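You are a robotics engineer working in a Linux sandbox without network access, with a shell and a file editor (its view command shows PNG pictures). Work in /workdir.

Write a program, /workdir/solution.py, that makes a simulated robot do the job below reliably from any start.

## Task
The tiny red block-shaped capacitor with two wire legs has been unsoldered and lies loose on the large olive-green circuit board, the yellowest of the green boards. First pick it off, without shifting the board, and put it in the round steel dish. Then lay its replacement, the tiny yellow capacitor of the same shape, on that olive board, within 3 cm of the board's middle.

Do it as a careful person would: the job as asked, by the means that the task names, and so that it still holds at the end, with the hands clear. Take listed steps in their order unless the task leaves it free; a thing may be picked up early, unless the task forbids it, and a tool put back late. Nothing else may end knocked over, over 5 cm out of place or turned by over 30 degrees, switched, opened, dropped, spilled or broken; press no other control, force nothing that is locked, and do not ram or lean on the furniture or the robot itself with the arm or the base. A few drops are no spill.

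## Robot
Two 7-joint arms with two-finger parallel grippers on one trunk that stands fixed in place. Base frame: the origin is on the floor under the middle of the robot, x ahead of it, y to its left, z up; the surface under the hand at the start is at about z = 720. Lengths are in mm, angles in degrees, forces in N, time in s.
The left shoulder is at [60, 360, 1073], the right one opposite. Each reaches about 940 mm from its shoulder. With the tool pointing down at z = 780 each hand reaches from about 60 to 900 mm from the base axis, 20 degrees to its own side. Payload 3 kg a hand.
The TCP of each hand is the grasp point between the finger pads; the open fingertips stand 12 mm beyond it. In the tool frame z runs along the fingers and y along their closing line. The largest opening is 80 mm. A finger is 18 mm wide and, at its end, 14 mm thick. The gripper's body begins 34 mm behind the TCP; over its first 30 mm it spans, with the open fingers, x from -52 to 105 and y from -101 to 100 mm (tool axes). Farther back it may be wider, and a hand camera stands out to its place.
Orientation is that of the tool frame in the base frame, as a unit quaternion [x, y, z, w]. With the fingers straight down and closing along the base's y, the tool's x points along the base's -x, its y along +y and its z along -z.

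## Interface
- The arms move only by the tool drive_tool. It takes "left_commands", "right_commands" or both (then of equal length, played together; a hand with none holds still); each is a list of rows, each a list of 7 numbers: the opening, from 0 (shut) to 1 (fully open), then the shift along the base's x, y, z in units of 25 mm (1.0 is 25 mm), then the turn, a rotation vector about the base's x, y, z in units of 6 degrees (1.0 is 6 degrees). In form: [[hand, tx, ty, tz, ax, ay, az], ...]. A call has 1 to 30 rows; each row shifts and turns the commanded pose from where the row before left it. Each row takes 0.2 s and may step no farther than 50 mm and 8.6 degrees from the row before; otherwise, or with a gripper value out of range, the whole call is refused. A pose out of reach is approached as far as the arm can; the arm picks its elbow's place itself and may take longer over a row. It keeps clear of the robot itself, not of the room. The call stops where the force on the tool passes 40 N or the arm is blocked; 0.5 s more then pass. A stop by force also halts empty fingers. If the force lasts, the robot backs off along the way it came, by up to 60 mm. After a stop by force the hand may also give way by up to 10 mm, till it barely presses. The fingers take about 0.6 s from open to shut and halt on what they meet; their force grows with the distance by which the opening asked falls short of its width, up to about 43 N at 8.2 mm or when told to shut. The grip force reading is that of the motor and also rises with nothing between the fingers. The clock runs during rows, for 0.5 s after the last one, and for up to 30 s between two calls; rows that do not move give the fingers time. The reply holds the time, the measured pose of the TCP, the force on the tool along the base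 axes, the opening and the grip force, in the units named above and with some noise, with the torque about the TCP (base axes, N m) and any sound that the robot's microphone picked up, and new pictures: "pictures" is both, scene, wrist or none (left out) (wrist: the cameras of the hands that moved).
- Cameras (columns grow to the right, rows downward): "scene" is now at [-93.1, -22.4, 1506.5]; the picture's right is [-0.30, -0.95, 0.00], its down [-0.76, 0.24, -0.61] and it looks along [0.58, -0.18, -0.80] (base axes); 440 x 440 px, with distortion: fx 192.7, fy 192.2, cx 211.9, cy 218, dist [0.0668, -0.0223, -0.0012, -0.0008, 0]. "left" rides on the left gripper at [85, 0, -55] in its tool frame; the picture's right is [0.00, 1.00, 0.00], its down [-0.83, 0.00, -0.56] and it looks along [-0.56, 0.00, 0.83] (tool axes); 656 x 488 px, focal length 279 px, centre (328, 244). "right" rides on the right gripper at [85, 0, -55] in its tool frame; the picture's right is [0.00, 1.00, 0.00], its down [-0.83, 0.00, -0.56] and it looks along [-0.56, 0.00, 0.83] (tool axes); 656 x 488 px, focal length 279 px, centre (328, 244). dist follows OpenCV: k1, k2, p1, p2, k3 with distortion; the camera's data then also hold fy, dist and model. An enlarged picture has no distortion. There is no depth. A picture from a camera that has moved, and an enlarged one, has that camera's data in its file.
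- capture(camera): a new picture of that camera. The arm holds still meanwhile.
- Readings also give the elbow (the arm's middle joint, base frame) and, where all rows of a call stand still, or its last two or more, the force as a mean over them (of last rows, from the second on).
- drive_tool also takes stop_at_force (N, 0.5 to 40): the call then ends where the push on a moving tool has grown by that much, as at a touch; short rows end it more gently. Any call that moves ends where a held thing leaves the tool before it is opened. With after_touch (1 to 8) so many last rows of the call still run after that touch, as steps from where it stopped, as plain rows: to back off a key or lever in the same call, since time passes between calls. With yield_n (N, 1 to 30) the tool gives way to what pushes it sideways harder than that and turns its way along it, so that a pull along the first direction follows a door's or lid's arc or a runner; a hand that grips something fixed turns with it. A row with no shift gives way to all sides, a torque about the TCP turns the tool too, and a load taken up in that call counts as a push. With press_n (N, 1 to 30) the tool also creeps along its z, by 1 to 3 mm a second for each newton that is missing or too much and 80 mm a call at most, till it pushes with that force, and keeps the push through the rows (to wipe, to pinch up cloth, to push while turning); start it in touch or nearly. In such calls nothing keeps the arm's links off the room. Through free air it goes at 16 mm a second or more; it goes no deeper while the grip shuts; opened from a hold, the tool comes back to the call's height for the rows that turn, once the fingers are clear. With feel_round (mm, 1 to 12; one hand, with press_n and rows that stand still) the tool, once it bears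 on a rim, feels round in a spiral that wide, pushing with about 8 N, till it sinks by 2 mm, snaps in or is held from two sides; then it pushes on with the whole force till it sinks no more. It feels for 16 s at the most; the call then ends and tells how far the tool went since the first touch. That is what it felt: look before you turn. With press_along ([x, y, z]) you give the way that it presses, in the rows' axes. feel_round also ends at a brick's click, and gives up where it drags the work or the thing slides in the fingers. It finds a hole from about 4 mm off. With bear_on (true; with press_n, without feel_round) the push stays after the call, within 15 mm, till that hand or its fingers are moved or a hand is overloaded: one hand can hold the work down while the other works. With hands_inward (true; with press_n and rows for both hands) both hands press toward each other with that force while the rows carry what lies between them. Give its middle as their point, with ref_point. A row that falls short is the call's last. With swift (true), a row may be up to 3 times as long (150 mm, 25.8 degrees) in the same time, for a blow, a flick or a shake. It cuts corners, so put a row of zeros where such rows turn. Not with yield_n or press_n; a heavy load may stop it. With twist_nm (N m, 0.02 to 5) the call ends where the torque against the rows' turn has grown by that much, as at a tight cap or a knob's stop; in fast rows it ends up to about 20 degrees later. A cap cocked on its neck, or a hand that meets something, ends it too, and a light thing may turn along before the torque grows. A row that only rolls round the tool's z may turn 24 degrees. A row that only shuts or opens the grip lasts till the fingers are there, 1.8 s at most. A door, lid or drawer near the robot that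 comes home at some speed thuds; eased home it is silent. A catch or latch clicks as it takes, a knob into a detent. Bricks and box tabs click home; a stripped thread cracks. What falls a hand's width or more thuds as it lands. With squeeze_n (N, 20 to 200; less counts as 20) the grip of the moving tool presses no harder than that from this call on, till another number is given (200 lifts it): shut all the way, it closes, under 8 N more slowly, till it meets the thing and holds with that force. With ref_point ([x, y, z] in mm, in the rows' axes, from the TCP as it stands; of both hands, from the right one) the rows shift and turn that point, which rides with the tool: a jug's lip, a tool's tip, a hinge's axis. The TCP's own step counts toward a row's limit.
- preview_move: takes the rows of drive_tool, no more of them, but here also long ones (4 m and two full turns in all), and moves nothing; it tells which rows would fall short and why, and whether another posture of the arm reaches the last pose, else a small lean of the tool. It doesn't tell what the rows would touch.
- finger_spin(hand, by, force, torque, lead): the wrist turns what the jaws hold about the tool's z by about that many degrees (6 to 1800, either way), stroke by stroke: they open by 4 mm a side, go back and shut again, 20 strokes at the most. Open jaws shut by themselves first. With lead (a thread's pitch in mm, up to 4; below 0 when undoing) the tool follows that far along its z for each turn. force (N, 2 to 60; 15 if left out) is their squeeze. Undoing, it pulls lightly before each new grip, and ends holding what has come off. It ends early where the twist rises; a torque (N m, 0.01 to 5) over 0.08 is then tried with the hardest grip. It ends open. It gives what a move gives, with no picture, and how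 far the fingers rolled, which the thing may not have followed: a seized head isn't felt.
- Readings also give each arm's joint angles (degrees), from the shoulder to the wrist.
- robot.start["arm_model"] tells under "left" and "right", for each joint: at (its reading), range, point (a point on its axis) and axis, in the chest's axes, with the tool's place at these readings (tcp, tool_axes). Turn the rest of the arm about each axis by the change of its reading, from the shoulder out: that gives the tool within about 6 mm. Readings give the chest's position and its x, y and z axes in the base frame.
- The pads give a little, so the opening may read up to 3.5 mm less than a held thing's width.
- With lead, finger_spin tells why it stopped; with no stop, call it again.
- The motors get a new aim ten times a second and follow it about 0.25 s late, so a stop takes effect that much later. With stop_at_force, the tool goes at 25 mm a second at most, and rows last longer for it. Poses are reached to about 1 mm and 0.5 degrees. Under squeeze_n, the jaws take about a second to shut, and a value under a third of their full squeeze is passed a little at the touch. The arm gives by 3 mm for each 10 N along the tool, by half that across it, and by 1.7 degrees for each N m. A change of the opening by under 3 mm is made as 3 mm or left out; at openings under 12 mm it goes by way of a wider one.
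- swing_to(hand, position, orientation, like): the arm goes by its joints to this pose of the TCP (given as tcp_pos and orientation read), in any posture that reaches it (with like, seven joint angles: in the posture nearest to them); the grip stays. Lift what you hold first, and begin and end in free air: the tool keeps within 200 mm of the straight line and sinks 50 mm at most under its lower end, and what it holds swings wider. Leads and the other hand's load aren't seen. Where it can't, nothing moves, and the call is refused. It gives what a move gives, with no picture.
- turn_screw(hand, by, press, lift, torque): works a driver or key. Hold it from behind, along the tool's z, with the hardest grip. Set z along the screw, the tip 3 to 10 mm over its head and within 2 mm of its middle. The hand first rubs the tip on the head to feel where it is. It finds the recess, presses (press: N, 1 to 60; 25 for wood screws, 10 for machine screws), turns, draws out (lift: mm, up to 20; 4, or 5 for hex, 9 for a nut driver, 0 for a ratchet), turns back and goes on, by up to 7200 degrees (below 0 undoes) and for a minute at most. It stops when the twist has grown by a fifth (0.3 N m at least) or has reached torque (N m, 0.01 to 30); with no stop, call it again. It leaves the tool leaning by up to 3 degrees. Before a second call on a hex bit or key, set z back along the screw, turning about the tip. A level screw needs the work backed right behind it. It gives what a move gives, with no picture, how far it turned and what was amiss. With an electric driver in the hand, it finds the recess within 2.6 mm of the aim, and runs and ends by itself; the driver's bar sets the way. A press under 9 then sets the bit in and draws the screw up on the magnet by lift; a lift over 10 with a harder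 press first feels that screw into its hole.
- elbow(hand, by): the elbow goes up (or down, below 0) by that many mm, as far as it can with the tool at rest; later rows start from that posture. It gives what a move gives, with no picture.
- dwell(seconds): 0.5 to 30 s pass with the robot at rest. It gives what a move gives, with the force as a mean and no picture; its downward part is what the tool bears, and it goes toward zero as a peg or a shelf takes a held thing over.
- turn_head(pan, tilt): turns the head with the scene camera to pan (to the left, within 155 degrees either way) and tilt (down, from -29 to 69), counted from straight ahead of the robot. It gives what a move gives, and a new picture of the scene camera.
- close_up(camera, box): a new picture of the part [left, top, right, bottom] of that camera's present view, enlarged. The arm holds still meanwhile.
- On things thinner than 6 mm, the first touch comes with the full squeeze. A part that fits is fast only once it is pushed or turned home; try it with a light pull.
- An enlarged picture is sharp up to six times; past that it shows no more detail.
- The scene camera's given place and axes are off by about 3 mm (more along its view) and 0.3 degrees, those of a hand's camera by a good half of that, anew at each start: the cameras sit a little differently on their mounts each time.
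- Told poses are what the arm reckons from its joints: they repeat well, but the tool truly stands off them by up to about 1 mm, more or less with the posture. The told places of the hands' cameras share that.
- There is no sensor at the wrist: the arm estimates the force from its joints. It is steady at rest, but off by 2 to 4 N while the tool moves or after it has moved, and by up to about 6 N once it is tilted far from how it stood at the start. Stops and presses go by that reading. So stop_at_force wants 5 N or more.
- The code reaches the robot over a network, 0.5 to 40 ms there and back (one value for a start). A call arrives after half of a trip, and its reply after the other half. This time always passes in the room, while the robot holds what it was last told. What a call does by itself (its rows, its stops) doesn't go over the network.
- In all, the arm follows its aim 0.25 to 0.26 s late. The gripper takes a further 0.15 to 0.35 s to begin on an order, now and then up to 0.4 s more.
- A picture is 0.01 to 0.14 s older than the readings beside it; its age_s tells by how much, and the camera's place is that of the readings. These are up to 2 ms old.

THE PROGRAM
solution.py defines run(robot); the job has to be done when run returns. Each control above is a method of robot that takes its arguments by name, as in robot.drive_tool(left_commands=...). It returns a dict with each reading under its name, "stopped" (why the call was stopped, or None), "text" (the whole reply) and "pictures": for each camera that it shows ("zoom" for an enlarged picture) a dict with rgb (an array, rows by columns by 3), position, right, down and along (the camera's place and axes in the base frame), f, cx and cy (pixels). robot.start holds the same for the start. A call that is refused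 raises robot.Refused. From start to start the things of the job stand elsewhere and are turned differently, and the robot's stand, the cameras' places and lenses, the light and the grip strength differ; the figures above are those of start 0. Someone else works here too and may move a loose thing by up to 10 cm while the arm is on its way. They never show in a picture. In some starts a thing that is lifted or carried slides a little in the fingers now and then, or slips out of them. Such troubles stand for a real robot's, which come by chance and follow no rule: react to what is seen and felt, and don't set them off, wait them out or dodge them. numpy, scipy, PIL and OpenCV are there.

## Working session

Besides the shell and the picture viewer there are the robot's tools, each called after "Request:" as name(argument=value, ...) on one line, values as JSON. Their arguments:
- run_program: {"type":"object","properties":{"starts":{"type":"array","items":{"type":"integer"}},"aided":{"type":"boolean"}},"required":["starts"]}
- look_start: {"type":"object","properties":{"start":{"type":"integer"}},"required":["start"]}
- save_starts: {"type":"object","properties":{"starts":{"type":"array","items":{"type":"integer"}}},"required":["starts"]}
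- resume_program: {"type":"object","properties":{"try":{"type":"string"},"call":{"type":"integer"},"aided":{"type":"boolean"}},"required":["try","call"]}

Start 0 reads:
time: 0.0
left_tcp_pos: [536.4, 142.7, 997.0]
left_orientation: [0.0, 1.0, 0.0, 0.0]
left_contact_force: [0.0, 0.0, 0.0]
left_moment: [0.0, 0.0, 0.0]
left_width: 80.0
left_gripper_force: 0.0
left_joint angles: [19.8, 1.1, 4.8, 128.9, -0.1, 50.1, 24.6]
left_elbow: [140.8, 324.0, 1387.0]
right_tcp_pos: [465.6, -221.7, 1025.9]
right_orientation: [0.0, 1.0, 0.0, 0.0]
right_contact_force: [0.0, 0.0, 0.0]
right_moment: [0.0, 0.0, 0.0]
right_width: 80.0
right_gripper_force: 0.1
right_joint angles: [10.7, -17.4, 8.0, 144.4, 3.0, 52.9, 16.5]
right_elbow: [41.2, -351.8, 1399.1]
chest position: [0.0, 0.0, 1072.8]
chest axes: [[1.0, -0.0002, 0.0], [0.0002, 1.0, 0.0], [0.0, 0.0, 1.0]]
head pan, tilt: [-17.6, 52.7]
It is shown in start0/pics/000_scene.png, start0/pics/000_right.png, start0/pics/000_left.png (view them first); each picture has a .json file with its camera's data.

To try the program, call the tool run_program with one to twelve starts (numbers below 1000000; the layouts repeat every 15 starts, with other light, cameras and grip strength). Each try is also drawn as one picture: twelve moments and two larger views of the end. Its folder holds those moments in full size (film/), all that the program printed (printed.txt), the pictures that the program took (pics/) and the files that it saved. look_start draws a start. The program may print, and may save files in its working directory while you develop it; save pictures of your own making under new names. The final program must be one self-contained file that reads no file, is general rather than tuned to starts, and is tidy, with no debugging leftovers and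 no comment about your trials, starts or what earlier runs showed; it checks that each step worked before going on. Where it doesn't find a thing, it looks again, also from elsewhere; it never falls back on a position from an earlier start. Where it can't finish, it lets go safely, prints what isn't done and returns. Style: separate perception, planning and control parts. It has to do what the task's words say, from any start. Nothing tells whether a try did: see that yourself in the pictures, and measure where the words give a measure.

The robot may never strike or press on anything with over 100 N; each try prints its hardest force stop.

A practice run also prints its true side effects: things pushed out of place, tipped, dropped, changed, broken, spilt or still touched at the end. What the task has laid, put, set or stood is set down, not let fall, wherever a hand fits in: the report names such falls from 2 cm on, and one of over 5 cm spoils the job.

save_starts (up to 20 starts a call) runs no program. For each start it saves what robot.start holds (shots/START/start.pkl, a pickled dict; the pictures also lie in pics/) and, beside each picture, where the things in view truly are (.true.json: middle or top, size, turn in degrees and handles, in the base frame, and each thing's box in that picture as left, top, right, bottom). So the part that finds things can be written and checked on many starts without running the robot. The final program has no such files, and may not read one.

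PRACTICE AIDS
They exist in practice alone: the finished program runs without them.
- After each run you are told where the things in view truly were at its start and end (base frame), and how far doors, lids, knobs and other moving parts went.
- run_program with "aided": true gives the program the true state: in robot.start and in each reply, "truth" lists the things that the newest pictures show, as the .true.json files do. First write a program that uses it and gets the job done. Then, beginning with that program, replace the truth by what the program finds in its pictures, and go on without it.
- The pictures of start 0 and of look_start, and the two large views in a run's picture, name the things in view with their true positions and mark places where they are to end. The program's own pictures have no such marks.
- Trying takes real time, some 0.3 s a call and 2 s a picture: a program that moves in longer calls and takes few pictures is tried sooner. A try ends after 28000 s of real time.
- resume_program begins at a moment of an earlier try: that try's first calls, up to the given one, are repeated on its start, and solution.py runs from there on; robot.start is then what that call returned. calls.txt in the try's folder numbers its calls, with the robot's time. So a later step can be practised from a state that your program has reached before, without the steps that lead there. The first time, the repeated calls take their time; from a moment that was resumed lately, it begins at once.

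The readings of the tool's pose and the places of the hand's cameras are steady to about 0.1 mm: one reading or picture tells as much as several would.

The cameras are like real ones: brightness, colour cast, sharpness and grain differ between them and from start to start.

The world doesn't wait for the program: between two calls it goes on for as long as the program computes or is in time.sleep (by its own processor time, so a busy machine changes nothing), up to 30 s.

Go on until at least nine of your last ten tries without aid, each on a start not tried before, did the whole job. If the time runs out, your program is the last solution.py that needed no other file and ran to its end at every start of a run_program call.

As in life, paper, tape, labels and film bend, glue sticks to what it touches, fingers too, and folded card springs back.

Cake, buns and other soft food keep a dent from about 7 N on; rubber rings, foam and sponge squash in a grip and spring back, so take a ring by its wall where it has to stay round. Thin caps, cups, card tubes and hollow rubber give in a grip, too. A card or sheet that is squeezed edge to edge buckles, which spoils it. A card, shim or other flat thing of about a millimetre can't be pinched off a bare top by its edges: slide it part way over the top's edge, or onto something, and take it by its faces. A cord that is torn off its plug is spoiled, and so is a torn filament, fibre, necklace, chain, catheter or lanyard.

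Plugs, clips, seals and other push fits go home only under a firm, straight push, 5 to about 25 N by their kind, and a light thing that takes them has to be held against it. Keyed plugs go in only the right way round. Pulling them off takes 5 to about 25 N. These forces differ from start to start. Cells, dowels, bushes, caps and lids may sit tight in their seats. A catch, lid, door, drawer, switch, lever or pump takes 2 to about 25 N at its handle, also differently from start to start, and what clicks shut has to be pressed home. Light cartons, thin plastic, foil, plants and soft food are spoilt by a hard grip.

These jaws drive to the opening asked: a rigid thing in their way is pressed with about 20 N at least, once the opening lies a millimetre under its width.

```bash
cd /workdir; ls -laR . | head -50; cat start0/pics/*.json; nproc; python3 -c "import cv2, scipy, numpy; print(cv2.__version__, scipy.__version__, numpy.__version__)"
```

```text
.:
total 16
drwxr-xr-x  4 agent agent 4096 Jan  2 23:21 .
drwxr-xr-x 22 root  root  4096 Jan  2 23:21 ..
drwxr-xr-x  2 agent agent 4096 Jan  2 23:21 pics
drwxr-xr-x  3 agent agent 4096 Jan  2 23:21 start0

./pics:
total 8
drwxr-xr-x 2 agent agent 4096 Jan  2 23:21 .
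drwxr-xr-x 4 agent agent 4096 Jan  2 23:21 ..

./start0:
total 12
drwxr-xr-x 3 agent agent 4096 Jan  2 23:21 .
drwxr-xr-x 4 agent agent 4096 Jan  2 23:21 ..
drwxr-xr-x 2 agent agent 4096 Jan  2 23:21 pics

./start0/pics:
total 1260
drwxr-xr-x 2 agent agent   4096 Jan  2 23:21 .
drwxr-xr-x 3 agent agent   4096 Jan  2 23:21 ..
-rw-r--r-- 1 agent agent    194 Jan  1  1970 000_left.json
-rw-r--r-- 1 agent agent 489406 Jan  1  1970 000_left.png
-rw-r--r-- 1 agent agent    192 Jan  1  1970 000_right.json
-rw-r--r-- 1 agent agent 494364 Jan  1  1970 000_right.png
-rw-r--r-- 1 agent agent    277 Jan  1  1970 000_scene.json
-rw-r--r-- 1 agent agent 278648 Jan  1  1970 000_scene.png
{"position": [451.4, 142.9, 1052.8], "right": [0.001, 1.0, -0.0003], "down": [0.8278, -0.0007, 0.5611], "along": [0.5611, -0.0009, -0.8278], "f": 278.6, "cx": 328.0, "cy": 244.0, "age_s": 0.034}{"position": [379.7, -222.8, 1080.8], "right": [0.001, 1.0, 0.0001], "down": [0.828, -0.0008, 0.5608], "along": [0.5608, -0.0005, -0.828], "f": 278.6, "cx": 328.0, "cy": 244.0, "age_s": 0.037}{"position": [-93.1, -22.4, 1506.5], "right": [-0.3019, -0.9533, 0.0], "down": [-0.7586, 0.2403, -0.6057], "along": [0.5774, -0.1829, -0.7957], "f": 192.7, "cx": 211.9, "cy": 218.0, "fy": 192.2, "dist": [0.0668, -0.0223, -0.0012, -0.0008, 0], "model": "radial", "age_s": 0.029}2
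4.12.0 1.16.1 2.3.5
```

View /workdir/start0/pics/000_scene.png

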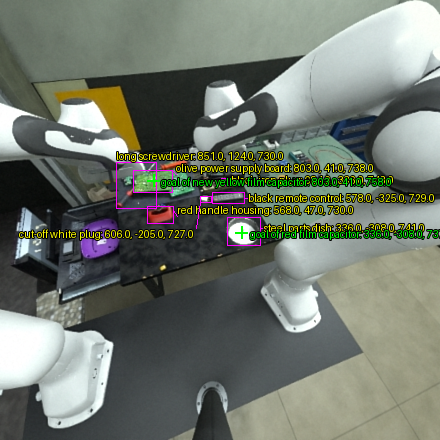

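View /workdir/start0/pics/000_right.png

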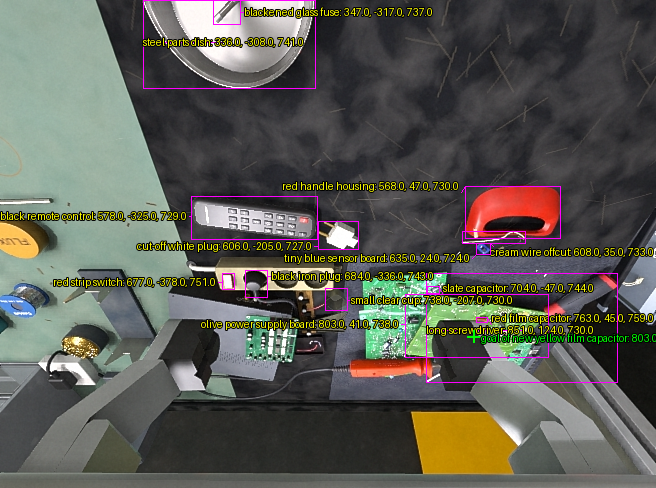

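View /workdir/start0/pics/000_left.png

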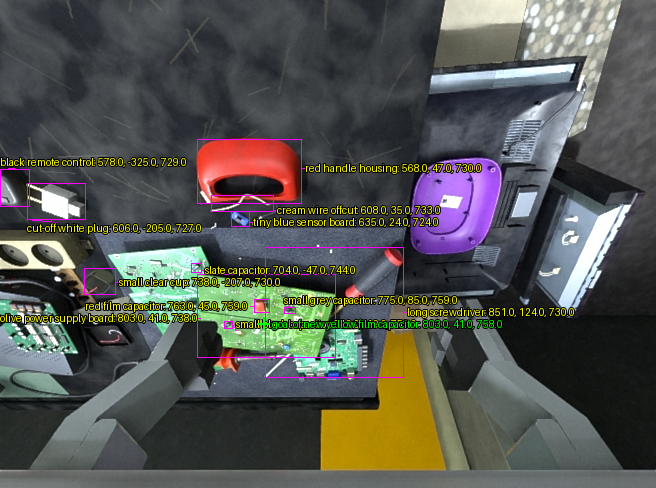

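Request:
save_starts(starts=[0,1,2,3,4,5,6,7,8,9,10,11,12,13,14,15,16,17,18,19])

```text
shots/0: start.pkl, pics/000_scene.true.json, pics/000_right.true.json, pics/000_left.true.json
shots/1: start.pkl, pics/000_scene.true.json, pics/000_right.true.json, pics/000_left.true.json
shots/2: start.pkl, pics/000_scene.true.json, pics/000_right.true.json, pics/000_left.true.json
shots/3: start.pkl, pics/000_scene.true.json, pics/000_right.true.json, pics/000_left.true.json
shots/4: start.pkl, pics/000_scene.true.json, pics/000_right.true.json, pics/000_left.true.json
shots/5: start.pkl, pics/000_scene.true.json, pics/000_right.true.json, pics/000_left.true.json
shots/6: start.pkl, pics/000_scene.true.json, pics/000_right.true.json, pics/000_left.true.json
shots/7: start.pkl, pics/000_scene.true.json, pics/000_right.true.json, pics/000_left.true.json
shots/8: start.pkl, pics/000_scene.true.json, pics/000_right.true.json, pics/000_left.true.json
shots/9: start.pkl, pics/000_scene.true.json, pics/000_right.true.json, pics/000_left.true.json
shots/10: start.pkl, pics/000_scene.true.json, pics/000_right.true.json, pics/000_left.true.json
shots/11: start.pkl, pics/000_scene.true.json, pics/000_right.true.json, pics/000_left.true.json
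shots/12: start.pkl, pics/000_scene.true.json, pics/000_right.true.json, pics/000_left.true.json
shots/13: start.pkl, pics/000_scene.true.json, pics/000_right.true.json, pics/000_left.true.json
shots/14: start.pkl, pics/000_scene.true.json, pics/000_right.true.json, pics/000_left.true.json
shots/15: start.pkl, pics/000_scene.true.json, pics/000_right.true.json, pics/000_left.true.json
shots/16: start.pkl, pics/000_scene.true.json, pics/000_right.true.json, pics/000_left.true.json
shots/17: start.pkl, pics/000_scene.true.json, pics/000_right.true.json, pics/000_left.true.json
shots/18: start.pkl, pics/000_scene.true.json, pics/000_right.true.json, pics/000_left.true.json
shots/19: start.pkl, pics/000_scene.true.json, pics/000_right.true.json, pics/000_left.true.json
```

```bash
cd /workdir; ls -la shots/0 shots/0/pics; cat shots/0/pics/000_scene.true.json; echo; cat shots/0/pics/000_left.true.json; python3 -c "
import pickle
d=pickle.load(open('shots/0/start.pkl','rb'))
for k,v in d.items():
    if k=='pictures':
        for c,p in v.items():
            print(c,{a:(b if a!='rgb' else b.shape) for a,b in p.items()})
    else: print(repr(k),v)
"
```

```text
shots/0:
total 2460
drwxr-xr-x  3 agent agent    4096 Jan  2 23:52 .
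drwxr-xr-x 22 agent agent    4096 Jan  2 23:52 ..
drwxr-xr-x  2 agent agent    4096 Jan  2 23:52 pics
-rw-r--r--  1 agent agent 2506392 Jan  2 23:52 start.pkl

shots/0/pics:
total 1272
drwxr-xr-x 2 agent agent   4096 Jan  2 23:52 .
drwxr-xr-x 3 agent agent   4096 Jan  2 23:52 ..
-rw-r--r-- 1 agent agent    194 Jan  1  1970 000_left.json
-rw-r--r-- 1 agent agent 493868 Jan  1  1970 000_left.png
-rw-r--r-- 1 agent agent   2848 Jan  1  1970 000_left.true.json
-rw-r--r-- 1 agent agent    192 Jan  1  1970 000_right.json
-rw-r--r-- 1 agent agent 493361 Jan  1  1970 000_right.png
-rw-r--r-- 1 agent agent   2906 Jan  1  1970 000_right.true.json
-rw-r--r-- 1 agent agent    277 Jan  1  1970 000_scene.json
-rw-r--r-- 1 agent agent 276041 Jan  1  1970 000_scene.png
-rw-r--r-- 1 agent agent   2709 Jan  1  1970 000_scene.true.json
{"time_s": 0.0, "things": [{"name": "red film capacitor", "centre": [763.0, 45.0, 759.0], "size": [22.0, 20.0, 8.0], "yaw": -90.0, "tilt": 0, "foot_top_z": [755.0, 763.0]}, {"name": "steel parts dish", "centre": [336.0, -308.0, 741.0], "size": [150.0, 146.0, 42.0], "yaw": -85.0, "tilt": 0, "foot_top_z": [720.0, 762.0], "box": [227, 217, 260, 245]}, {"name": "olive power supply board", "centre": [803.0, 41.0, 738.0], "size": [198.0, 158.0, 36.0], "yaw": -101.0, "tilt": 0, "foot_top_z": [720.0, 756.0], "box": [133, 170, 172, 192]}, {"name": "red handle housing", "centre": [568.0, 47.0, 730.0], "size": [122.0, 74.0, 19.0], "yaw": -89.0, "tilt": 0, "foot_top_z": [720.0, 739.0], "box": [147, 206, 173, 223]}, {"name": "cream wire offcut", "centre": [608.0, 35.0, 733.0], "corners": [[624.0, -12.0, 721.0], [612.0, 70.0, 721.0], [598.0, 60.0, 740.0], [624.0, -12.0, 721.0]], "top_z": 740.0}, {"name": "tiny blue sensor board", "centre": [635.0, 24.0, 724.0], "size": [11.0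, 22.0, 8.0], "yaw": -40.0, "tilt": 0, "foot_top_z": [720.0, 728.0]}, {"name": "blackened glass fuse", "centre": [347.0, -317.0, 737.0], "size": [32.0, 6.0, 7.0], "yaw": -55.0, "tilt": 0, "foot_top_z": [734.0, 741.0]}, {"name": "cut-off white plug", "centre": [606.0, -205.0, 727.0], "size": [59.0, 34.0, 15.0], "yaw": -118.0, "tilt": 0, "foot_top_z": [720.0, 735.0], "box": [200, 196, 211, 202]}, {"name": "black remote control", "centre": [578.0, -325.0, 729.0], "size": [46.0, 175.0, 17.0], "yaw": -8.0, "tilt": 0, "foot_top_z": [720.0, 737.0], "box": [212, 192, 244, 203]}, {"name": "long screwdriver", "centre": [851.0, 124.0, 730.0], "size": [410.0, 30.0, 30.0], "yaw": -35.0, "tilt": 2, "foot_top_z": [708.0, 751.0], "box": [116, 162, 156, 208]}, {"name": "small grey capacitor", "centre": [775.0, 85.0, 759.0], "size": [18.0, 6.0, 7.0], "yaw": -121.0, "tilt": 0, "foot_top_z": [755.0, 762.0]}, {"name": "slate capacitor", "centre": [704.0, -47.0, 744.0], "size": [20.0, 7.0, 7.0], "yaw": 132.0, "tilt": 0, "foot_top_z": [740.0, 748.0]}, {"name": "black iron plug", "centre": [684.0, -336.0, 743.0], "size": [36.0, 40.0, 43.0], "yaw": -90.0, "tilt": 0, "foot_top_z": [721.0, 764.0], "box": [221, 178, 227, 185]}, {"name": "red strip switch", "centre": [677.0, -378.0, 751.0], "handles": [[677.0, -378.0, 755.0]], "moves": "turns", "axis": [0.0, 1.0, 0.0], "pivot": [678.0, -378.0, 749.0], "now": -12.0, "shut_open": [-12.0, 12.0]}, {"name": "small black capacitor", "centre": [810.0, -19.0, 759.0], "size": [19.0, 6.0, 7.0], "yaw": 134.0, "tilt": 0, "foot_top_z": [755.0, 762.0]}, {"name": "small clear cup", "centre": [738.0, -207.0, 730.0], "size": [32.0, 32.0, 20.0], "yaw": -48.0, "tilt": 0, "foot_top_z": [720.0, 740.0]}]}
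{"time_s": 0.0, "things": [{"name": "red film capacitor", "centre": [763.0, 45.0, 759.0], "size": [22.0, 20.0, 8.0], "yaw": -90.0, "tilt": 0, "foot_top_z": [755.0, 763.0], "box": [254, 299, 269, 312]}, {"name": "steel parts dish", "centre": [336.0, -308.0, 741.0], "size": [150.0, 146.0, 42.0], "yaw": -85.0, "tilt": 0, "foot_top_z": [720.0, 762.0]}, {"name": "olive power supply board", "centre": [803.0, 41.0, 738.0], "size": [198.0, 158.0, 36.0], "yaw": -101.0, "tilt": 0, "foot_top_z": [720.0, 756.0], "box": [197, 274, 335, 357]}, {"name": "red handle housing", "centre": [568.0, 47.0, 730.0], "size": [122.0, 74.0, 19.0], "yaw": -89.0, "tilt": 0, "foot_top_z": [720.0, 739.0], "box": [197, 139, 301, 203]}, {"name": "cream wire offcut", "centre": [608.0, 35.0, 733.0], "corners": [[624.0, -12.0, 721.0], [612.0, 70.0, 721.0], [598.0, 60.0, 740.0], [624.0, -12.0, 721.0]], "top_z": 740.0, "box": [211, 195, 273, 211]}, {"name": "tiny blue sensor board", "centre": [635.0, 24.0, 724.0], "size": [11.0, 22.0, 8.0], "yaw": -40.0, "tilt": 0, "foot_top_z": [720.0, 728.0], "box": [231, 211, 249, 226]}, {"name": "blackened glass fuse", "centre": [347.0, -317.0, 737.0], "size": [32.0, 6.0, 7.0], "yaw": -55.0, "tilt": 0, "foot_top_z": [734.0, 741.0]}, {"name": "cut-off white plug", "centre": [606.0, -205.0, 727.0], "size": [59.0, 34.0, 15.0], "yaw": -118.0, "tilt": 0, "foot_top_z": [720.0, 735.0], "box": [27, 183, 85, 219]}, {"name": "black remote control", "centre": [578.0, -325.0, 729.0], "size": [46.0, 175.0, 17.0], "yaw": -8.0, "tilt": 0, "foot_top_z": [720.0, 737.0], "box": [0, 169, 29, 206]}, {"name": "long screwdriver", "centre": [851.0, 124.0, 730.0], "size": [410.0, 30.0, 30.0], "yaw": -35.0, "tilt": 2, "foot_top_z": [708.0, 751.0], "box": [265, 247, 403, 377]}, {"name": "small grey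 capacitor", "centre": [775.0, 85.0, 759.0], "size": [18.0, 6.0, 7.0], "yaw": -121.0, "tilt": 0, "foot_top_z": [755.0, 762.0], "box": [284, 307, 295, 313]}, {"name": "slate capacitor", "centre": [704.0, -47.0, 744.0], "size": [20.0, 7.0, 7.0], "yaw": 132.0, "tilt": 0, "foot_top_z": [740.0, 748.0], "box": [191, 263, 201, 272]}, {"name": "black iron plug", "centre": [684.0, -336.0, 743.0], "size": [36.0, 40.0, 43.0], "yaw": -90.0, "tilt": 0, "foot_top_z": [721.0, 764.0]}, {"name": "red strip switch", "centre": [677.0, -378.0, 751.0], "handles": [[677.0, -378.0, 755.0]], "moves": "turns", "axis": [0.0, 1.0, 0.0], "pivot": [678.0, -378.0, 749.0], "now": -12.0, "shut_open": [-12.0, 12.0]}, {"name": "small black capacitor", "centre": [810.0, -19.0, 759.0], "size": [19.0, 6.0, 7.0], "yaw": 134.0, "tilt": 0, "foot_top_z": [755.0, 762.0], "box": [224, 321, 232, 328]}, {"name": "small clear cup", "centre": [738.0, -207.0, 730.0], "size": [32.0, 32.0, 20.0], "yaw": -48.0, "tilt": 0, "foot_top_z": [720.0, 740.0], "box": [84, 268, 115, 294]}]}'stopped' None
'text' time: 0.0
left_tcp_pos: [536.4, 142.7, 997.0]
left_orientation: [0.0, 1.0, 0.0, 0.0]
left_contact_force: [0.0, 0.0, 0.0]
left_moment: [0.0, 0.0, 0.0]
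left_width: 80.0
left_gripper_force: 0.0
left_joint angles: [19.8, 1.1, 4.8, 128.9, -0.1, 50.1, 24.6]
left_elbow: [140.8, 324.0, 1387.0]
right_tcp_pos: [465.6, -221.7, 1025.9]
right_orientation: [0.0, 1.0, 0.0, 0.0]
right_contact_force: [0.0, 0.0, 0.0]
right_moment: [0.0, 0.0, 0.0]
right_width: 80.0
right_gripper_force: 0.1
right_joint angles: [10.7, -17.4, 8.0, 144.4, 3.0, 52.9, 16.5]
right_elbow: [41.2, -351.8, 1399.1]
chest position: [0.0, 0.0, 1072.8]
chest axes: [[1.0, -0.0002, 0.0], [0.0002, 1.0, 0.0], [0.0, 0.0, 1.0]]
head pan, tilt: [-17.6, 52.7]
'time' 0.0
'left_tcp_pos' [536.4, 142.7, 997.0]
'left_orientation' [0.0, 1.0, 0.0, 0.0]
'left_contact_force' [0.0, 0.0, 0.0]
'left_moment' [0.0, 0.0, 0.0]
'left_width' 80.0
'left_gripper_force' 0.0
'left_joint angles' [19.8, 1.1, 4.8, 128.9, -0.1, 50.1, 24.6]
'left_elbow' [140.8, 324.0, 1387.0]
'right_tcp_pos' [465.6, -221.7, 1025.9]
'right_orientation' [0.0, 1.0, 0.0, 0.0]
'right_contact_force' [0.0, 0.0, 0.0]
'right_moment' [0.0, 0.0, 0.0]
'right_width' 80.0
'right_gripper_force' 0.1
'right_joint angles' [10.7, -17.4, 8.0, 144.4, 3.0, 52.9, 16.5]
'right_elbow' [41.2, -351.8, 1399.1]
'chest position' [0.0, 0.0, 1072.8]
'chest axes' [[1.0, -0.0002, 0.0], [0.0002, 1.0, 0.0], [0.0, 0.0, 1.0]]
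'head pan, tilt' [-17.6, 52.7]
scene {'position': array([ -93.1,  -22.4, 1506.5]), 'right': array([-0.3019, -0.9533,  0.    ]), 'down': array([-0.7586,  0.2403, -0.6057]), 'along': array([ 0.5774, -0.1829, -0.7957]), 'f': 192.7, 'cx': 211.9, 'cy': 218.0, 'fy': 192.2, 'dist': array([ 0.0668, -0.0223, -0.0012, -0.0008,  0.    ]), 'model': 'radial', 'age_s': 0.029, 'rgb': (440, 440, 3)}
right {'position': array([ 379.7, -222.8, 1080.8]), 'right': array([1.e-03, 1.e+00, 1.e-04]), 'down': array([ 8.280e-01, -8.000e-04,  5.608e-01]), 'along': array([ 5.608e-01, -5.000e-04, -8.280e-01]), 'f': 278.6, 'cx': 328.0, 'cy': 244.0, 'age_s': 0.037, 'rgb': (488, 656, 3)}
left {'position': array([ 451.4,  142.9, 1052.8]), 'right': array([ 1.e-03,  1.e+00, -3.e-04]), 'down': array([ 8.278e-01, -7.000e-04,  5.611e-01]), 'along': array([ 0.5611, -0.0009, -0.8278]), 'f': 278.6, 'cx': 328.0, 'cy': 244.0, 'age_s': 0.034, 'rgb': (488, 656, 3)}
'arm_model' {'left': {'at': [19.76, 1.06, 4.76, 128.9, -0.09, 50.06, 24.58], 'range': [[-164.0, 164.0], [-99.0, 99.0], [-164.0, 164.0], [6.0, 174.0], [-164.0, 164.0], [-33.0, 179.0], [-209.0, 119.0]], 'point': [[60.0, 360.0, 0.0], [60.0, 360.0, 0.0], [65.5, 358.0, 315.9], [140.5, 323.8, 314.4], [456.4, 179.4, 131.1], [456.4, 179.4, 131.1], [536.4, 142.8, 24.1]], 'axis': [[0.0, 0.0, -1.0], [0.338, 0.9411, 0.0], [-0.0173, 0.0062, -0.9998], [0.415, 0.9098, -0.0015], [-0.6971, 0.319, 0.6421], [0.4159, 0.9094, -0.0003], [0.0003, 0.0002, 1.0]], 'slides': [False, False, False, False, False, False, False], 'tcp': [536.4, 142.7, -75.9], 'tool_axes': [[-1.0, 0.0, 0.0003], [0.0, 1.0, -0.0002], [-0.0003, -0.0002, -1.0]]}, 'right': {'at': [10.66, -17.44, 8.02, 144.44, 3.01, 52.89, 16.48], 'range': [[-164.0, 164.0], [-99.0, 99.0], [-164.0, 164.0], [6.0, 174.0], [-164.0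, 164.0], [-33.0, 179.0], [-209.0, 119.0]], 'point': [[60.0, -360.0, 0.0], [60.0, -360.0, 0.0], [-33.1, -377.5, 301.5], [41.4, -351.8, 326.0], [381.4, -246.6, 159.9], [381.4, -246.6, 159.9], [465.8, -221.6, 52.9]], 'axis': [[0.0, 0.0, 1.0], [-0.1849, 0.9828, 0.0], [-0.2945, -0.0554, 0.9541], [-0.3139, 0.9485, -0.0418], [0.7645, 0.2264, -0.6036], [-0.2839, 0.9589, 0.0001], [-0.0003, 0.0001, -1.0]], 'slides': [False, False, False, False, False, False, False], 'tcp': [465.7, -221.6, -47.1], 'tool_axes': [[-1.0, -0.0001, 0.0003], [-0.0002, 1.0, 0.0001], [-0.0003, 0.0001, -1.0]]}}
```

```bash
cd /workdir; cat > tr.py <<'E'
import json,pickle,sys
for s in range(20):
    th={}
    for c in ('scene','left','right'):
        for t in json.load(open(f'shots/{s}/pics/000_{c}.true.json'))['things']:
            th.setdefault(t['name'],t)
    d=pickle.load(open(f'shots/{s}/start.pkl','rb'))
    print('==',s,d['left_tcp_pos'],d['right_tcp_pos'],d['head pan, tilt'],d['chest position'], d['pictures']['scene']['position'], d['pictures']['left']['f'], d['pictures']['scene']['f'])
    for n,t in th.items():
        if any(k in n for k in ('capacitor','dish','olive','fuse')): print('  ',n,t['centre'],t.get('size'),t.get('yaw'),t.get('tilt'),t.get('foot_top_z'))
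    print('   others',[n for n in th if not any(k in n for k in ('capacitor','dish','olive','fuse'))])
E
python3 tr.py
```

```text
== 0 [536.4, 142.7, 997.0] [465.6, -221.7, 1025.9] [-17.6, 52.7] [0.0, 0.0, 1072.8] [ -93.1  -22.4 1506.5] 278.6 192.7
   red film capacitor [763.0, 45.0, 759.0] [22.0, 20.0, 8.0] -90.0 0 [755.0, 763.0]
   steel parts dish [336.0, -308.0, 741.0] [150.0, 146.0, 42.0] -85.0 0 [720.0, 762.0]
   olive power supply board [803.0, 41.0, 738.0] [198.0, 158.0, 36.0] -101.0 0 [720.0, 756.0]
   blackened glass fuse [347.0, -317.0, 737.0] [32.0, 6.0, 7.0] -55.0 0 [734.0, 741.0]
   small grey capacitor [775.0, 85.0, 759.0] [18.0, 6.0, 7.0] -121.0 0 [755.0, 762.0]
   slate capacitor [704.0, -47.0, 744.0] [20.0, 7.0, 7.0] 132.0 0 [740.0, 748.0]
   small black capacitor [810.0, -19.0, 759.0] [19.0, 6.0, 7.0] 134.0 0 [755.0, 762.0]
   others ['red handle housing', 'cream wire offcut', 'tiny blue sensor board', 'cut-off white plug', 'black remote control', 'long screwdriver', 'black iron plug', 'red strip switch', 'small clear cup']
== 1 [527.4, 227.7, 1078.0] [521.4, -269.6, 990.2] [-16.5, 55.6] [-0.0, -0.0, 1073.0] [ -95.5  -20.3 1502.9] 278.6 215.5
   red film capacitor [763.0, -5.0, 759.0] [22.0, 20.0, 8.0] -90.0 0 [755.0, 763.0]
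   steel parts dish [388.0, -332.0, 741.0] [150.0, 146.0, 42.0] -39.0 0 [720.0, 762.0]
   new yellow film capacitor [394.0, 182.0, 724.0] [22.0, 20.0, 8.0] -138.0 0 [720.0, 728.0]
   olive power supply board [803.0, -9.0, 738.0] [198.0, 158.0, 36.0] -101.0 0 [720.0, 756.0]
   blackened glass fuse [402.0, -331.0, 737.0] [32.0, 6.0, 7.0] -9.0 0 [734.0, 741.0]
   slate capacitor [704.0, -97.0, 744.0] [20.0, 7.0, 7.0] 132.0 0 [740.0, 748.0]
   others ['cut-off white plug', 'black remote control', 'black iron plug', 'red strip switch', 'small clear cup', 'long brown button board', 'cream wire offcut', 'red handle housing', 'amplifier board', 'tiny blue sensor board']
== 2 [489.8, 279.9, 1023.6] [595.2, -197.3, 1003.2] [-1.8, 56.6] [-0.1, 0.1, 1073.0] [ -93.7   -2.2 1501.6] 278.6 212.9
   red film capacitor [713.0, 45.0, 759.0] [22.0, 20.0, 8.0] -90.0 0 [755.0, 763.0]
   steel parts dish [336.0, 1.0, 741.0] [150.0, 146.0, 42.0] 147.0 0 [720.0, 762.0]
   new yellow film capacitor [288.0, 180.0, 724.0] [22.0, 20.0, 8.0] -18.0 0 [720.0, 728.0]
   olive power supply board [753.0, 41.0, 738.0] [198.0, 158.0, 36.0] -101.0 0 [720.0, 756.0]
   slate capacitor [654.0, -47.0, 744.0] [20.0, 7.0, 7.0] 132.0 0 [740.0, 748.0]
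   fat black capacitor [723.0, -73.0, 747.0] [24.0, 12.0, 12.0] 87.0 0 [740.0, 753.0]
   others ['cut-off white plug', 'small clear cup', 'black iron plug', 'black remote control', 'red strip switch', 'amplifier board', 'red speaker wire', 'long brown button board', 'black cable offcut', 'bent shield plate']
== 3 [620.6, 279.0, 1057.2] [610.3, -232.5, 1013.6] [-14.2, 59.1] [-0.1, -0.2, 1072.9] [ -98.4  -16.6 1498.7] 278.6 206.4
   red film capacitor [763.0, -5.0, 759.0] [22.0, 20.0, 8.0] -90.0 0 [755.0, 763.0]
   steel parts dish [421.0, -152.0, 741.0] [150.0, 146.0, 42.0] -103.0 0 [720.0, 762.0]
   new yellow film capacitor [306.0, 184.0, 724.0] [22.0, 20.0, 8.0] 76.0 0 [720.0, 728.0]
   olive power supply board [803.0, -9.0, 738.0] [198.0, 158.0, 36.0] -101.0 0 [720.0, 756.0]
   slate capacitor [704.0, -97.0, 744.0] [20.0, 7.0, 7.0] 132.0 0 [740.0, 748.0]
   fat black capacitor [773.0, -123.0, 747.0] [24.0, 12.0, 12.0] 87.0 0 [740.0, 753.0]
   others ['cut-off white plug', 'black iron plug', 'small clear cup', 'black remote control', 'red strip switch', 'red speaker wire', 'long brown button board', 'black cable offcut', 'amplifier board', 'bent shield plate']
== 4 [512.1, 176.0, 1014.5] [488.5, -236.6, 1045.8] [-12.5, 47.8] [0.2, 0.0, 1073.0] [ -86.9  -17.  1513.1] 278.6 203.1
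   red film capacitor [713.0, 45.0, 759.0] [22.0, 20.0, 8.0] -90.0 0 [755.0, 763.0]
   steel parts dish [349.0, -349.0, 741.0] [150.0, 146.0, 42.0] 118.0 0 [720.0, 762.0]
   new yellow film capacitor [549.0, 221.0, 724.0] [22.0, 20.0, 8.0] 94.0 0 [720.0, 728.0]
   olive power supply board [753.0, 41.0, 738.0] [198.0, 158.0, 36.0] -101.0 0 [720.0, 756.0]
   small grey capacitor [725.0, 85.0, 759.0] [18.0, 6.0, 7.0] -121.0 0 [755.0, 762.0]
   slate capacitor [654.0, -47.0, 744.0] [20.0, 7.0, 7.0] 132.0 0 [740.0, 748.0]
   others ['red handle housing', 'cream wire offcut', 'cut jack lead', 'cut-off white plug', 'black remote control', 'long screwdriver', 'tiny blue sensor board', 'black iron plug', 'red strip switch', 'small clear cup']
== 5 [596.3, 207.1, 1060.6] [511.9, -338.0, 1077.3] [-13.9, 54.0] [-0.1, -0.0, 1073.2] [ -93.   -17.5 1504.8] 278.6 184.7
   red film capacitor [763.0, -5.0, 759.0] [22.0, 20.0, 8.0] -90.0 0 [755.0, 763.0]
   steel parts dish [386.0, -320.0, 741.0] [150.0, 146.0, 42.0] -174.0 0 [720.0, 762.0]
   new yellow film capacitor [582.0, 104.0, 724.0] [22.0, 20.0, 8.0] 68.0 0 [720.0, 728.0]
   olive power supply board [803.0, -9.0, 738.0] [198.0, 158.0, 36.0] -101.0 0 [720.0, 756.0]
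   blackened glass fuse [377.0, -331.0, 737.0] [32.0, 6.0, 7.0] -144.0 0 [734.0, 741.0]
   small grey capacitor [775.0, 35.0, 759.0] [18.0, 6.0, 7.0] -121.0 0 [755.0, 762.0]
   others ['black remote control', 'long screwdriver', 'black iron plug', 'cut-off white plug', 'red strip switch', 'red handle housing', 'cream wire offcut', 'cut jack lead', 'tiny blue sensor board', 'small clear cup']
== 6 [633.0, 127.5, 1028.1] [539.0, -332.4, 1082.3] [-14.0, 42.8] [0.0, 0.0, 1072.8] [ -83.4  -20.1 1520.1] 278.6 190.8
   red film capacitor [813.0, -5.0, 759.0] [22.0, 20.0, 8.0] -90.0 0 [755.0, 763.0]
   steel parts dish [425.0, -387.0, 741.0] [150.0, 146.0, 42.0] 43.0 0 [720.0, 762.0]
   olive power supply board [853.0, -9.0, 738.0] [198.0, 158.0, 36.0] -101.0 0 [720.0, 756.0]
   small grey capacitor [825.0, 35.0, 759.0] [18.0, 6.0, 7.0] -121.0 0 [755.0, 762.0]
   blackened glass fuse [426.0, -373.0, 737.0] [32.0, 6.0, 7.0] 73.0 0 [734.0, 741.0]
   slate capacitor [754.0, -97.0, 744.0] [20.0, 7.0, 7.0] 132.0 0 [740.0, 748.0]
   small black capacitor [860.0, -69.0, 759.0] [19.0, 6.0, 7.0] 134.0 0 [755.0, 762.0]
   blue disc capacitor [915.0, 19.0, 758.0] [18.0, 10.0, 4.0] 74.0 0 [755.0, 760.0]
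   others ['red handle housing', 'cream wire offcut', 'long screwdriver', 'tiny blue sensor board', 'black remote control', 'cut-off white plug', 'black iron plug', 'red strip switch']
== 7 [488.8, 213.9, 1079.2] [495.2, -161.0, 1059.8] [-12.0, 54.5] [-0.0, -0.0, 1073.1] [ -92.9  -15.1 1504.3] 278.6 226.2
   red film capacitor [763.0, 95.0, 759.0] [22.0, 20.0, 8.0] -90.0 0 [755.0, 763.0]
   steel parts dish [370.0, -221.0, 741.0] [150.0, 146.0, 42.0] 16.0 0 [720.0, 762.0]
   new yellow film capacitor [478.0, 155.0, 724.0] [22.0, 20.0, 8.0] -29.0 0 [720.0, 728.0]
   olive power supply board [803.0, 91.0, 738.0] [198.0, 158.0, 36.0] -101.0 0 [720.0, 756.0]
   blackened glass fuse [377.0, -209.0, 737.0] [32.0, 6.0, 7.0] 46.0 0 [734.0, 741.0]
   slate capacitor [704.0, 3.0, 744.0] [20.0, 7.0, 7.0] 132.0 0 [740.0, 748.0]
   others ['cut-off white plug', 'black remote control', 'red handle housing', 'black iron plug', 'cream wire offcut', 'red strip switch', 'tiny blue sensor board', 'small clear cup', 'long screwdriver', 'long brown button board']
== 8 [479.2, 200.5, 994.3] [591.5, -244.4, 976.2] [-6.1, 45.2] [0.1, -0.0, 1072.9] [ -83.3   -8.6 1516.7] 278.6 180.5
   red film capacitor [713.0, -5.0, 759.0] [22.0, 20.0, 8.0] -90.0 0 [755.0, 763.0]
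   steel parts dish [370.0, -108.0, 741.0] [150.0, 146.0, 42.0] -12.0 0 [720.0, 762.0]
   new yellow film capacitor [372.0, 188.0, 724.0] [22.0, 20.0, 8.0] -105.0 0 [720.0, 728.0]
   olive power supply board [753.0, -9.0, 738.0] [198.0, 158.0, 36.0] -101.0 0 [720.0, 756.0]
   slate capacitor [654.0, -97.0, 744.0] [20.0, 7.0, 7.0] 132.0 0 [740.0, 748.0]
   fat black capacitor [723.0, -123.0, 747.0] [24.0, 12.0, 12.0] 87.0 0 [740.0, 753.0]
   others ['cut-off white plug', 'small clear cup', 'black iron plug', 'black remote control', 'red speaker wire', 'red strip switch', 'long brown button board', 'black cable offcut', 'amplifier board', 'bent shield plate']
== 9 [514.8, 158.1, 1000.2] [571.5, -277.3, 1035.1] [-18.0, 53.4] [-0.0, -0.0, 1073.0] [ -93.9  -22.7 1505.6] 278.6 205.6
   red film capacitor [813.0, -5.0, 759.0] [22.0, 20.0, 8.0] -90.0 0 [755.0, 763.0]
   steel parts dish [409.0, -305.0, 741.0] [150.0, 146.0, 42.0] -103.0 0 [720.0, 762.0]
   new yellow film capacitor [466.0, 10.0, 724.0] [22.0, 20.0, 8.0] -174.0 0 [720.0, 728.0]
   olive power supply board [853.0, -9.0, 738.0] [198.0, 158.0, 36.0] -101.0 0 [720.0, 756.0]
   slate capacitor [754.0, -97.0, 744.0] [20.0, 7.0, 7.0] 132.0 0 [740.0, 748.0]
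   others ['cut-off white plug', 'black remote control', 'red handle housing', 'black iron plug', 'cream wire offcut', 'red strip switch', 'cut jack lead', 'tiny blue sensor board', 'small clear cup', 'long screwdriver', 'amplifier board']
== 10 [640.5, 177.3, 1022.6] [505.9, -300.9, 979.6] [-16.2, 55.7] [-0.0, -0.0, 1073.2] [ -95.5  -19.9 1502.7] 278.6 202.9
   red film capacitor [713.0, -5.0, 759.0] [22.0, 20.0, 8.0] -90.0 0 [755.0, 763.0]
   steel parts dish [380.0, -224.0, 741.0] [150.0, 146.0, 42.0] -103.0 0 [720.0, 762.0]
   olive power supply board [753.0, -9.0, 738.0] [198.0, 158.0, 36.0] -101.0 0 [720.0, 756.0]
   blackened glass fuse [388.0, -236.0, 737.0] [32.0, 6.0, 7.0] -73.0 0 [734.0, 741.0]
   small grey capacitor [725.0, 35.0, 759.0] [18.0, 6.0, 7.0] -121.0 0 [755.0, 762.0]
   slate capacitor [654.0, -97.0, 744.0] [20.0, 7.0, 7.0] 132.0 0 [740.0, 748.0]
   others ['cut-off white plug', 'black remote control', 'black iron plug', 'red strip switch', 'long screwdriver', 'small clear cup', 'amplifier board', 'red speaker wire', 'long brown button board', "jack lead's cut tail"]
== 11 [655.5, 188.3, 1018.6] [467.8, -247.1, 988.1] [-1.5, 60.8] [0.0, -0.1, 1073.0] [ -98.3   -1.7 1496.6] 278.6 202.5
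   red film capacitor [713.0, -5.0, 759.0] [22.0, 20.0, 8.0] -90.0 0 [755.0, 763.0]
   steel parts dish [303.0, -205.0, 741.0] [150.0, 146.0, 42.0] -39.0 0 [720.0, 762.0]
   new yellow film capacitor [232.0, -5.0, 724.0] [22.0, 20.0, 8.0] -32.0 0 [720.0, 728.0]
   olive power supply board [753.0, -9.0, 738.0] [198.0, 158.0, 36.0] -101.0 0 [720.0, 756.0]
   small grey capacitor [725.0, 35.0, 759.0] [18.0, 6.0, 7.0] -121.0 0 [755.0, 762.0]
   slate capacitor [654.0, -97.0, 744.0] [20.0, 7.0, 7.0] 132.0 0 [740.0, 748.0]
   blue disc capacitor [815.0, 19.0, 758.0] [18.0, 10.0, 4.0] 74.0 0 [755.0, 760.0]
   others ['cut-off white plug', 'long screwdriver', 'black remote control', 'black iron plug', 'red strip switch', 'small clear cup', 'round mini speaker', "jack lead's cut tail", 'cream wire offcut']
== 12 [559.7, 238.1, 1052.5] [602.3, -263.3, 1007.1] [-2.6, 47.6] [0.1, -0.0, 1073.0] [ -84.9   -3.5 1513.3] 278.6 193.0
   red film capacitor [813.0, 95.0, 759.0] [22.0, 20.0, 8.0] -90.0 0 [755.0, 763.0]
   steel parts dish [432.0, -197.0, 741.0] [150.0, 146.0, 42.0] -76.0 0 [720.0, 762.0]
   new yellow film capacitor [623.0, 246.0, 724.0] [22.0, 20.0, 8.0] -148.0 0 [720.0, 728.0]
   olive power supply board [853.0, 91.0, 738.0] [198.0, 158.0, 36.0] -101.0 0 [720.0, 756.0]
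   others ['black remote control', 'black iron plug', 'red strip switch', 'cut-off white plug', 'amplifier board', 'small clear cup', 'red handle housing', 'long brown button board', 'red speaker wire', 'cream wire offcut', "jack lead's cut tail", 'cut jack lead']
== 13 [546.1, 316.6, 1077.8] [550.4, -180.6, 1013.7] [-6.8, 52.7] [-0.1, -0.1, 1073.2] [ -90.1   -8.8 1506.6] 278.6 190.3
   red film capacitor [763.0, 45.0, 759.0] [22.0, 20.0, 8.0] -90.0 0 [755.0, 763.0]
   steel parts dish [358.0, -65.0, 741.0] [150.0, 146.0, 42.0] 122.0 0 [720.0, 762.0]
   olive power supply board [803.0, 41.0, 738.0] [198.0, 158.0, 36.0] -101.0 0 [720.0, 756.0]
   slate capacitor [704.0, -47.0, 744.0] [20.0, 7.0, 7.0] 132.0 0 [740.0, 748.0]
   fat black capacitor [773.0, -73.0, 747.0] [24.0, 12.0, 12.0] 87.0 0 [740.0, 753.0]
   others ['cut-off white plug', 'black remote control', 'black iron plug', 'small clear cup', 'red strip switch', 'cream wire offcut', 'red handle housing', 'tiny blue sensor board', 'red speaker wire', 'long brown button board', 'black cable offcut']
== 14 [498.4, 284.8, 982.9] [585.0, -197.1, 975.5] [10.1, 53.3] [-0.3, -0.0, 1073.1] [ -91.3   12.9 1505.7] 278.6 179.5
   red film capacitor [713.0, 45.0, 759.0] [22.0, 20.0, 8.0] -90.0 0 [755.0, 763.0]
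   steel parts dish [302.0, -37.0, 741.0] [150.0, 146.0, 42.0] -17.0 0 [720.0, 762.0]
   olive power supply board [753.0, 41.0, 738.0] [198.0, 158.0, 36.0] -101.0 0 [720.0, 756.0]
   slate capacitor [654.0, -47.0, 744.0] [20.0, 7.0, 7.0] 132.0 0 [740.0, 748.0]
   fat black capacitor [723.0, -73.0, 747.0] [24.0, 12.0, 12.0] 87.0 0 [740.0, 753.0]
   teal disc capacitor [754.0, -81.0, 743.0] [15.0, 7.0, 4.0] -53.0 0 [740.0, 745.0]
   others ['cut-off white plug', 'small clear cup', 'black iron plug', 'black remote control', 'red strip switch', 'red speaker wire', 'long brown button board', 'black cable offcut', 'amplifier board', 'bent shield plate']
== 15 [524.8, 217.3, 1080.6] [477.2, -248.7, 1048.3] [-8.4, 53.8] [-0.3, -0.0, 1072.9] [ -91.4  -10.7 1505.2] 278.6 219.5
   red film capacitor [763.0, 45.0, 759.0] [22.0, 20.0, 8.0] -90.0 0 [755.0, 763.0]
   steel parts dish [336.0, -308.0, 741.0] [150.0, 146.0, 42.0] -85.0 0 [720.0, 762.0]
   new yellow film capacitor [286.0, 79.0, 724.0] [22.0, 20.0, 8.0] -165.0 0 [720.0, 728.0]
   olive power supply board [803.0, 41.0, 738.0] [198.0, 158.0, 36.0] -101.0 0 [720.0, 756.0]
   blackened glass fuse [347.0, -317.0, 737.0] [32.0, 6.0, 7.0] -55.0 0 [734.0, 741.0]
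   slate capacitor [704.0, -47.0, 744.0] [20.0, 7.0, 7.0] 132.0 0 [740.0, 748.0]
   others ['black remote control', 'cut-off white plug', 'black iron plug', 'red strip switch', 'red handle housing', 'cream wire offcut', 'long screwdriver', 'small clear cup', 'tiny blue sensor board', 'amplifier board']
== 16 [491.7, 172.0, 1019.3] [588.1, -351.3, 1050.5] [-17.2, 43.3] [0.0, -0.1, 1073.0] [ -85.   -24.5 1519.5] 278.6 210.5
   red film capacitor [763.0, -5.0, 759.0] [22.0, 20.0, 8.0] -90.0 0 [755.0, 763.0]
   steel parts dish [388.0, -332.0, 741.0] [150.0, 146.0, 42.0] -39.0 0 [720.0, 762.0]
   new yellow film capacitor [394.0, 182.0, 724.0] [22.0, 20.0, 8.0] -138.0 0 [720.0, 728.0]
   olive power supply board [803.0, -9.0, 738.0] [198.0, 158.0, 36.0] -101.0 0 [720.0, 756.0]
   others ['black iron plug', 'red strip switch', 'black remote control', 'cut-off white plug', 'red handle housing', 'amplifier board', 'cream wire offcut', "jack lead's cut tail", 'small clear cup', 'cut jack lead', 'long brown button board', 'long screwdriver']
== 17 [548.7, 314.0, 992.4] [594.4, -152.1, 1059.9] [2.2, 52.2] [0.0, -0.0, 1073.0] [ -89.1    2.8 1507.2] 278.6 203.2
   red film capacitor [713.0, 45.0, 759.0] [22.0, 20.0, 8.0] -90.0 0 [755.0, 763.0]
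   steel parts dish [336.0, 1.0, 741.0] [150.0, 146.0, 42.0] 147.0 0 [720.0, 762.0]
   olive power supply board [753.0, 41.0, 738.0] [198.0, 158.0, 36.0] -101.0 0 [720.0, 756.0]
   slate capacitor [654.0, -47.0, 744.0] [20.0, 7.0, 7.0] 132.0 0 [740.0, 748.0]
   fat black capacitor [723.0, -73.0, 747.0] [24.0, 12.0, 12.0] 87.0 0 [740.0, 753.0]
   teal disc capacitor [754.0, -81.0, 743.0] [15.0, 7.0, 4.0] -53.0 0 [740.0, 745.0]
   small black capacitor [760.0, -19.0, 759.0] [19.0, 6.0, 7.0] 134.0 0 [755.0, 762.0]
   slim navy capacitor [778.0, -88.0, 744.0] [20.0, 8.0, 8.0] -23.0 0 [740.0, 748.0]
   small grey capacitor [725.0, 85.0, 759.0] [18.0, 6.0, 7.0] -121.0 0 [755.0, 762.0]
   others ['long screwdriver', 'cut-off white plug', 'small clear cup', 'black iron plug', "jack lead's cut tail", 'black cable offcut', 'long television board']
== 18 [653.9, 242.5, 1046.8] [632.9, -226.8, 1052.8] [-6.2, 46.8] [-0.1, -0.2, 1073.1] [ -84.7   -8.5 1514.5] 278.6 187.2
   red film capacitor [763.0, -5.0, 759.0] [22.0, 20.0, 8.0] -90.0 0 [755.0, 763.0]
   steel parts dish [421.0, -152.0, 741.0] [150.0, 146.0, 42.0] -103.0 0 [720.0, 762.0]
   olive power supply board [803.0, -9.0, 738.0] [198.0, 158.0, 36.0] -101.0 0 [720.0, 756.0]
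   slate capacitor [704.0, -97.0, 744.0] [20.0, 7.0, 7.0] 132.0 0 [740.0, 748.0]
   fat black capacitor [773.0, -123.0, 747.0] [24.0, 12.0, 12.0] 87.0 0 [740.0, 753.0]
   teal disc capacitor [804.0, -131.0, 743.0] [15.0, 7.0, 4.0] -53.0 0 [740.0, 745.0]
   others ['cut-off white plug', 'long screwdriver', 'small clear cup', 'black iron plug', 'black remote control', 'red strip switch', 'amplifier board', 'red speaker wire', 'black cable offcut', 'long brown button board']
== 19 [583.4, 301.1, 997.4] [651.4, -248.8, 1049.5] [-6.3, 54.1] [0.0, -0.2, 1073.1] [ -91.5   -8.  1504.7] 278.6 198.1
   red film capacitor [713.0, 45.0, 759.0] [22.0, 20.0, 8.0] -90.0 0 [755.0, 763.0]
   steel parts dish [349.0, -349.0, 741.0] [150.0, 146.0, 42.0] 118.0 0 [720.0, 762.0]
   new yellow film capacitor [549.0, 221.0, 724.0] [22.0, 20.0, 8.0] 94.0 0 [720.0, 728.0]
   olive power supply board [753.0, 41.0, 738.0] [198.0, 158.0, 36.0] -101.0 0 [720.0, 756.0]
   small grey capacitor [725.0, 85.0, 759.0] [18.0, 6.0, 7.0] -121.0 0 [755.0, 762.0]
   others ['long screwdriver', 'amplifier board', 'black iron plug', 'small clear cup', 'red strip switch', 'red speaker wire', 'long brown button board', 'black cable offcut', 'cut-off white plug', 'bent shield plate', 'black remote control']
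```

```bash
cd /workdir; mkdir -p my; python3 -c "
import cv2,numpy as np
ims=[cv2.imread(f'shots/{s}/pics/000_scene.png') for s in range(16)]
print([i.shape for i in ims])
ims=[cv2.resize(i,(440,440)) for i in ims]
cv2.imwrite('my/scenes.png',np.vstack([np.hstack(ims[i*4:i*4+4]) for i in range(4)]))
"
```

```text
[(440, 440, 3), (440, 440, 3), (440, 440, 3), (440, 440, 3), (440, 440, 3), (440, 440, 3), (440, 440, 3), (440, 440, 3), (440, 440, 3), (440, 440, 3), (440, 440, 3), (440, 440, 3), (440, 440, 3), (440, 440, 3), (440, 440, 3), (440, 440, 3)]
```

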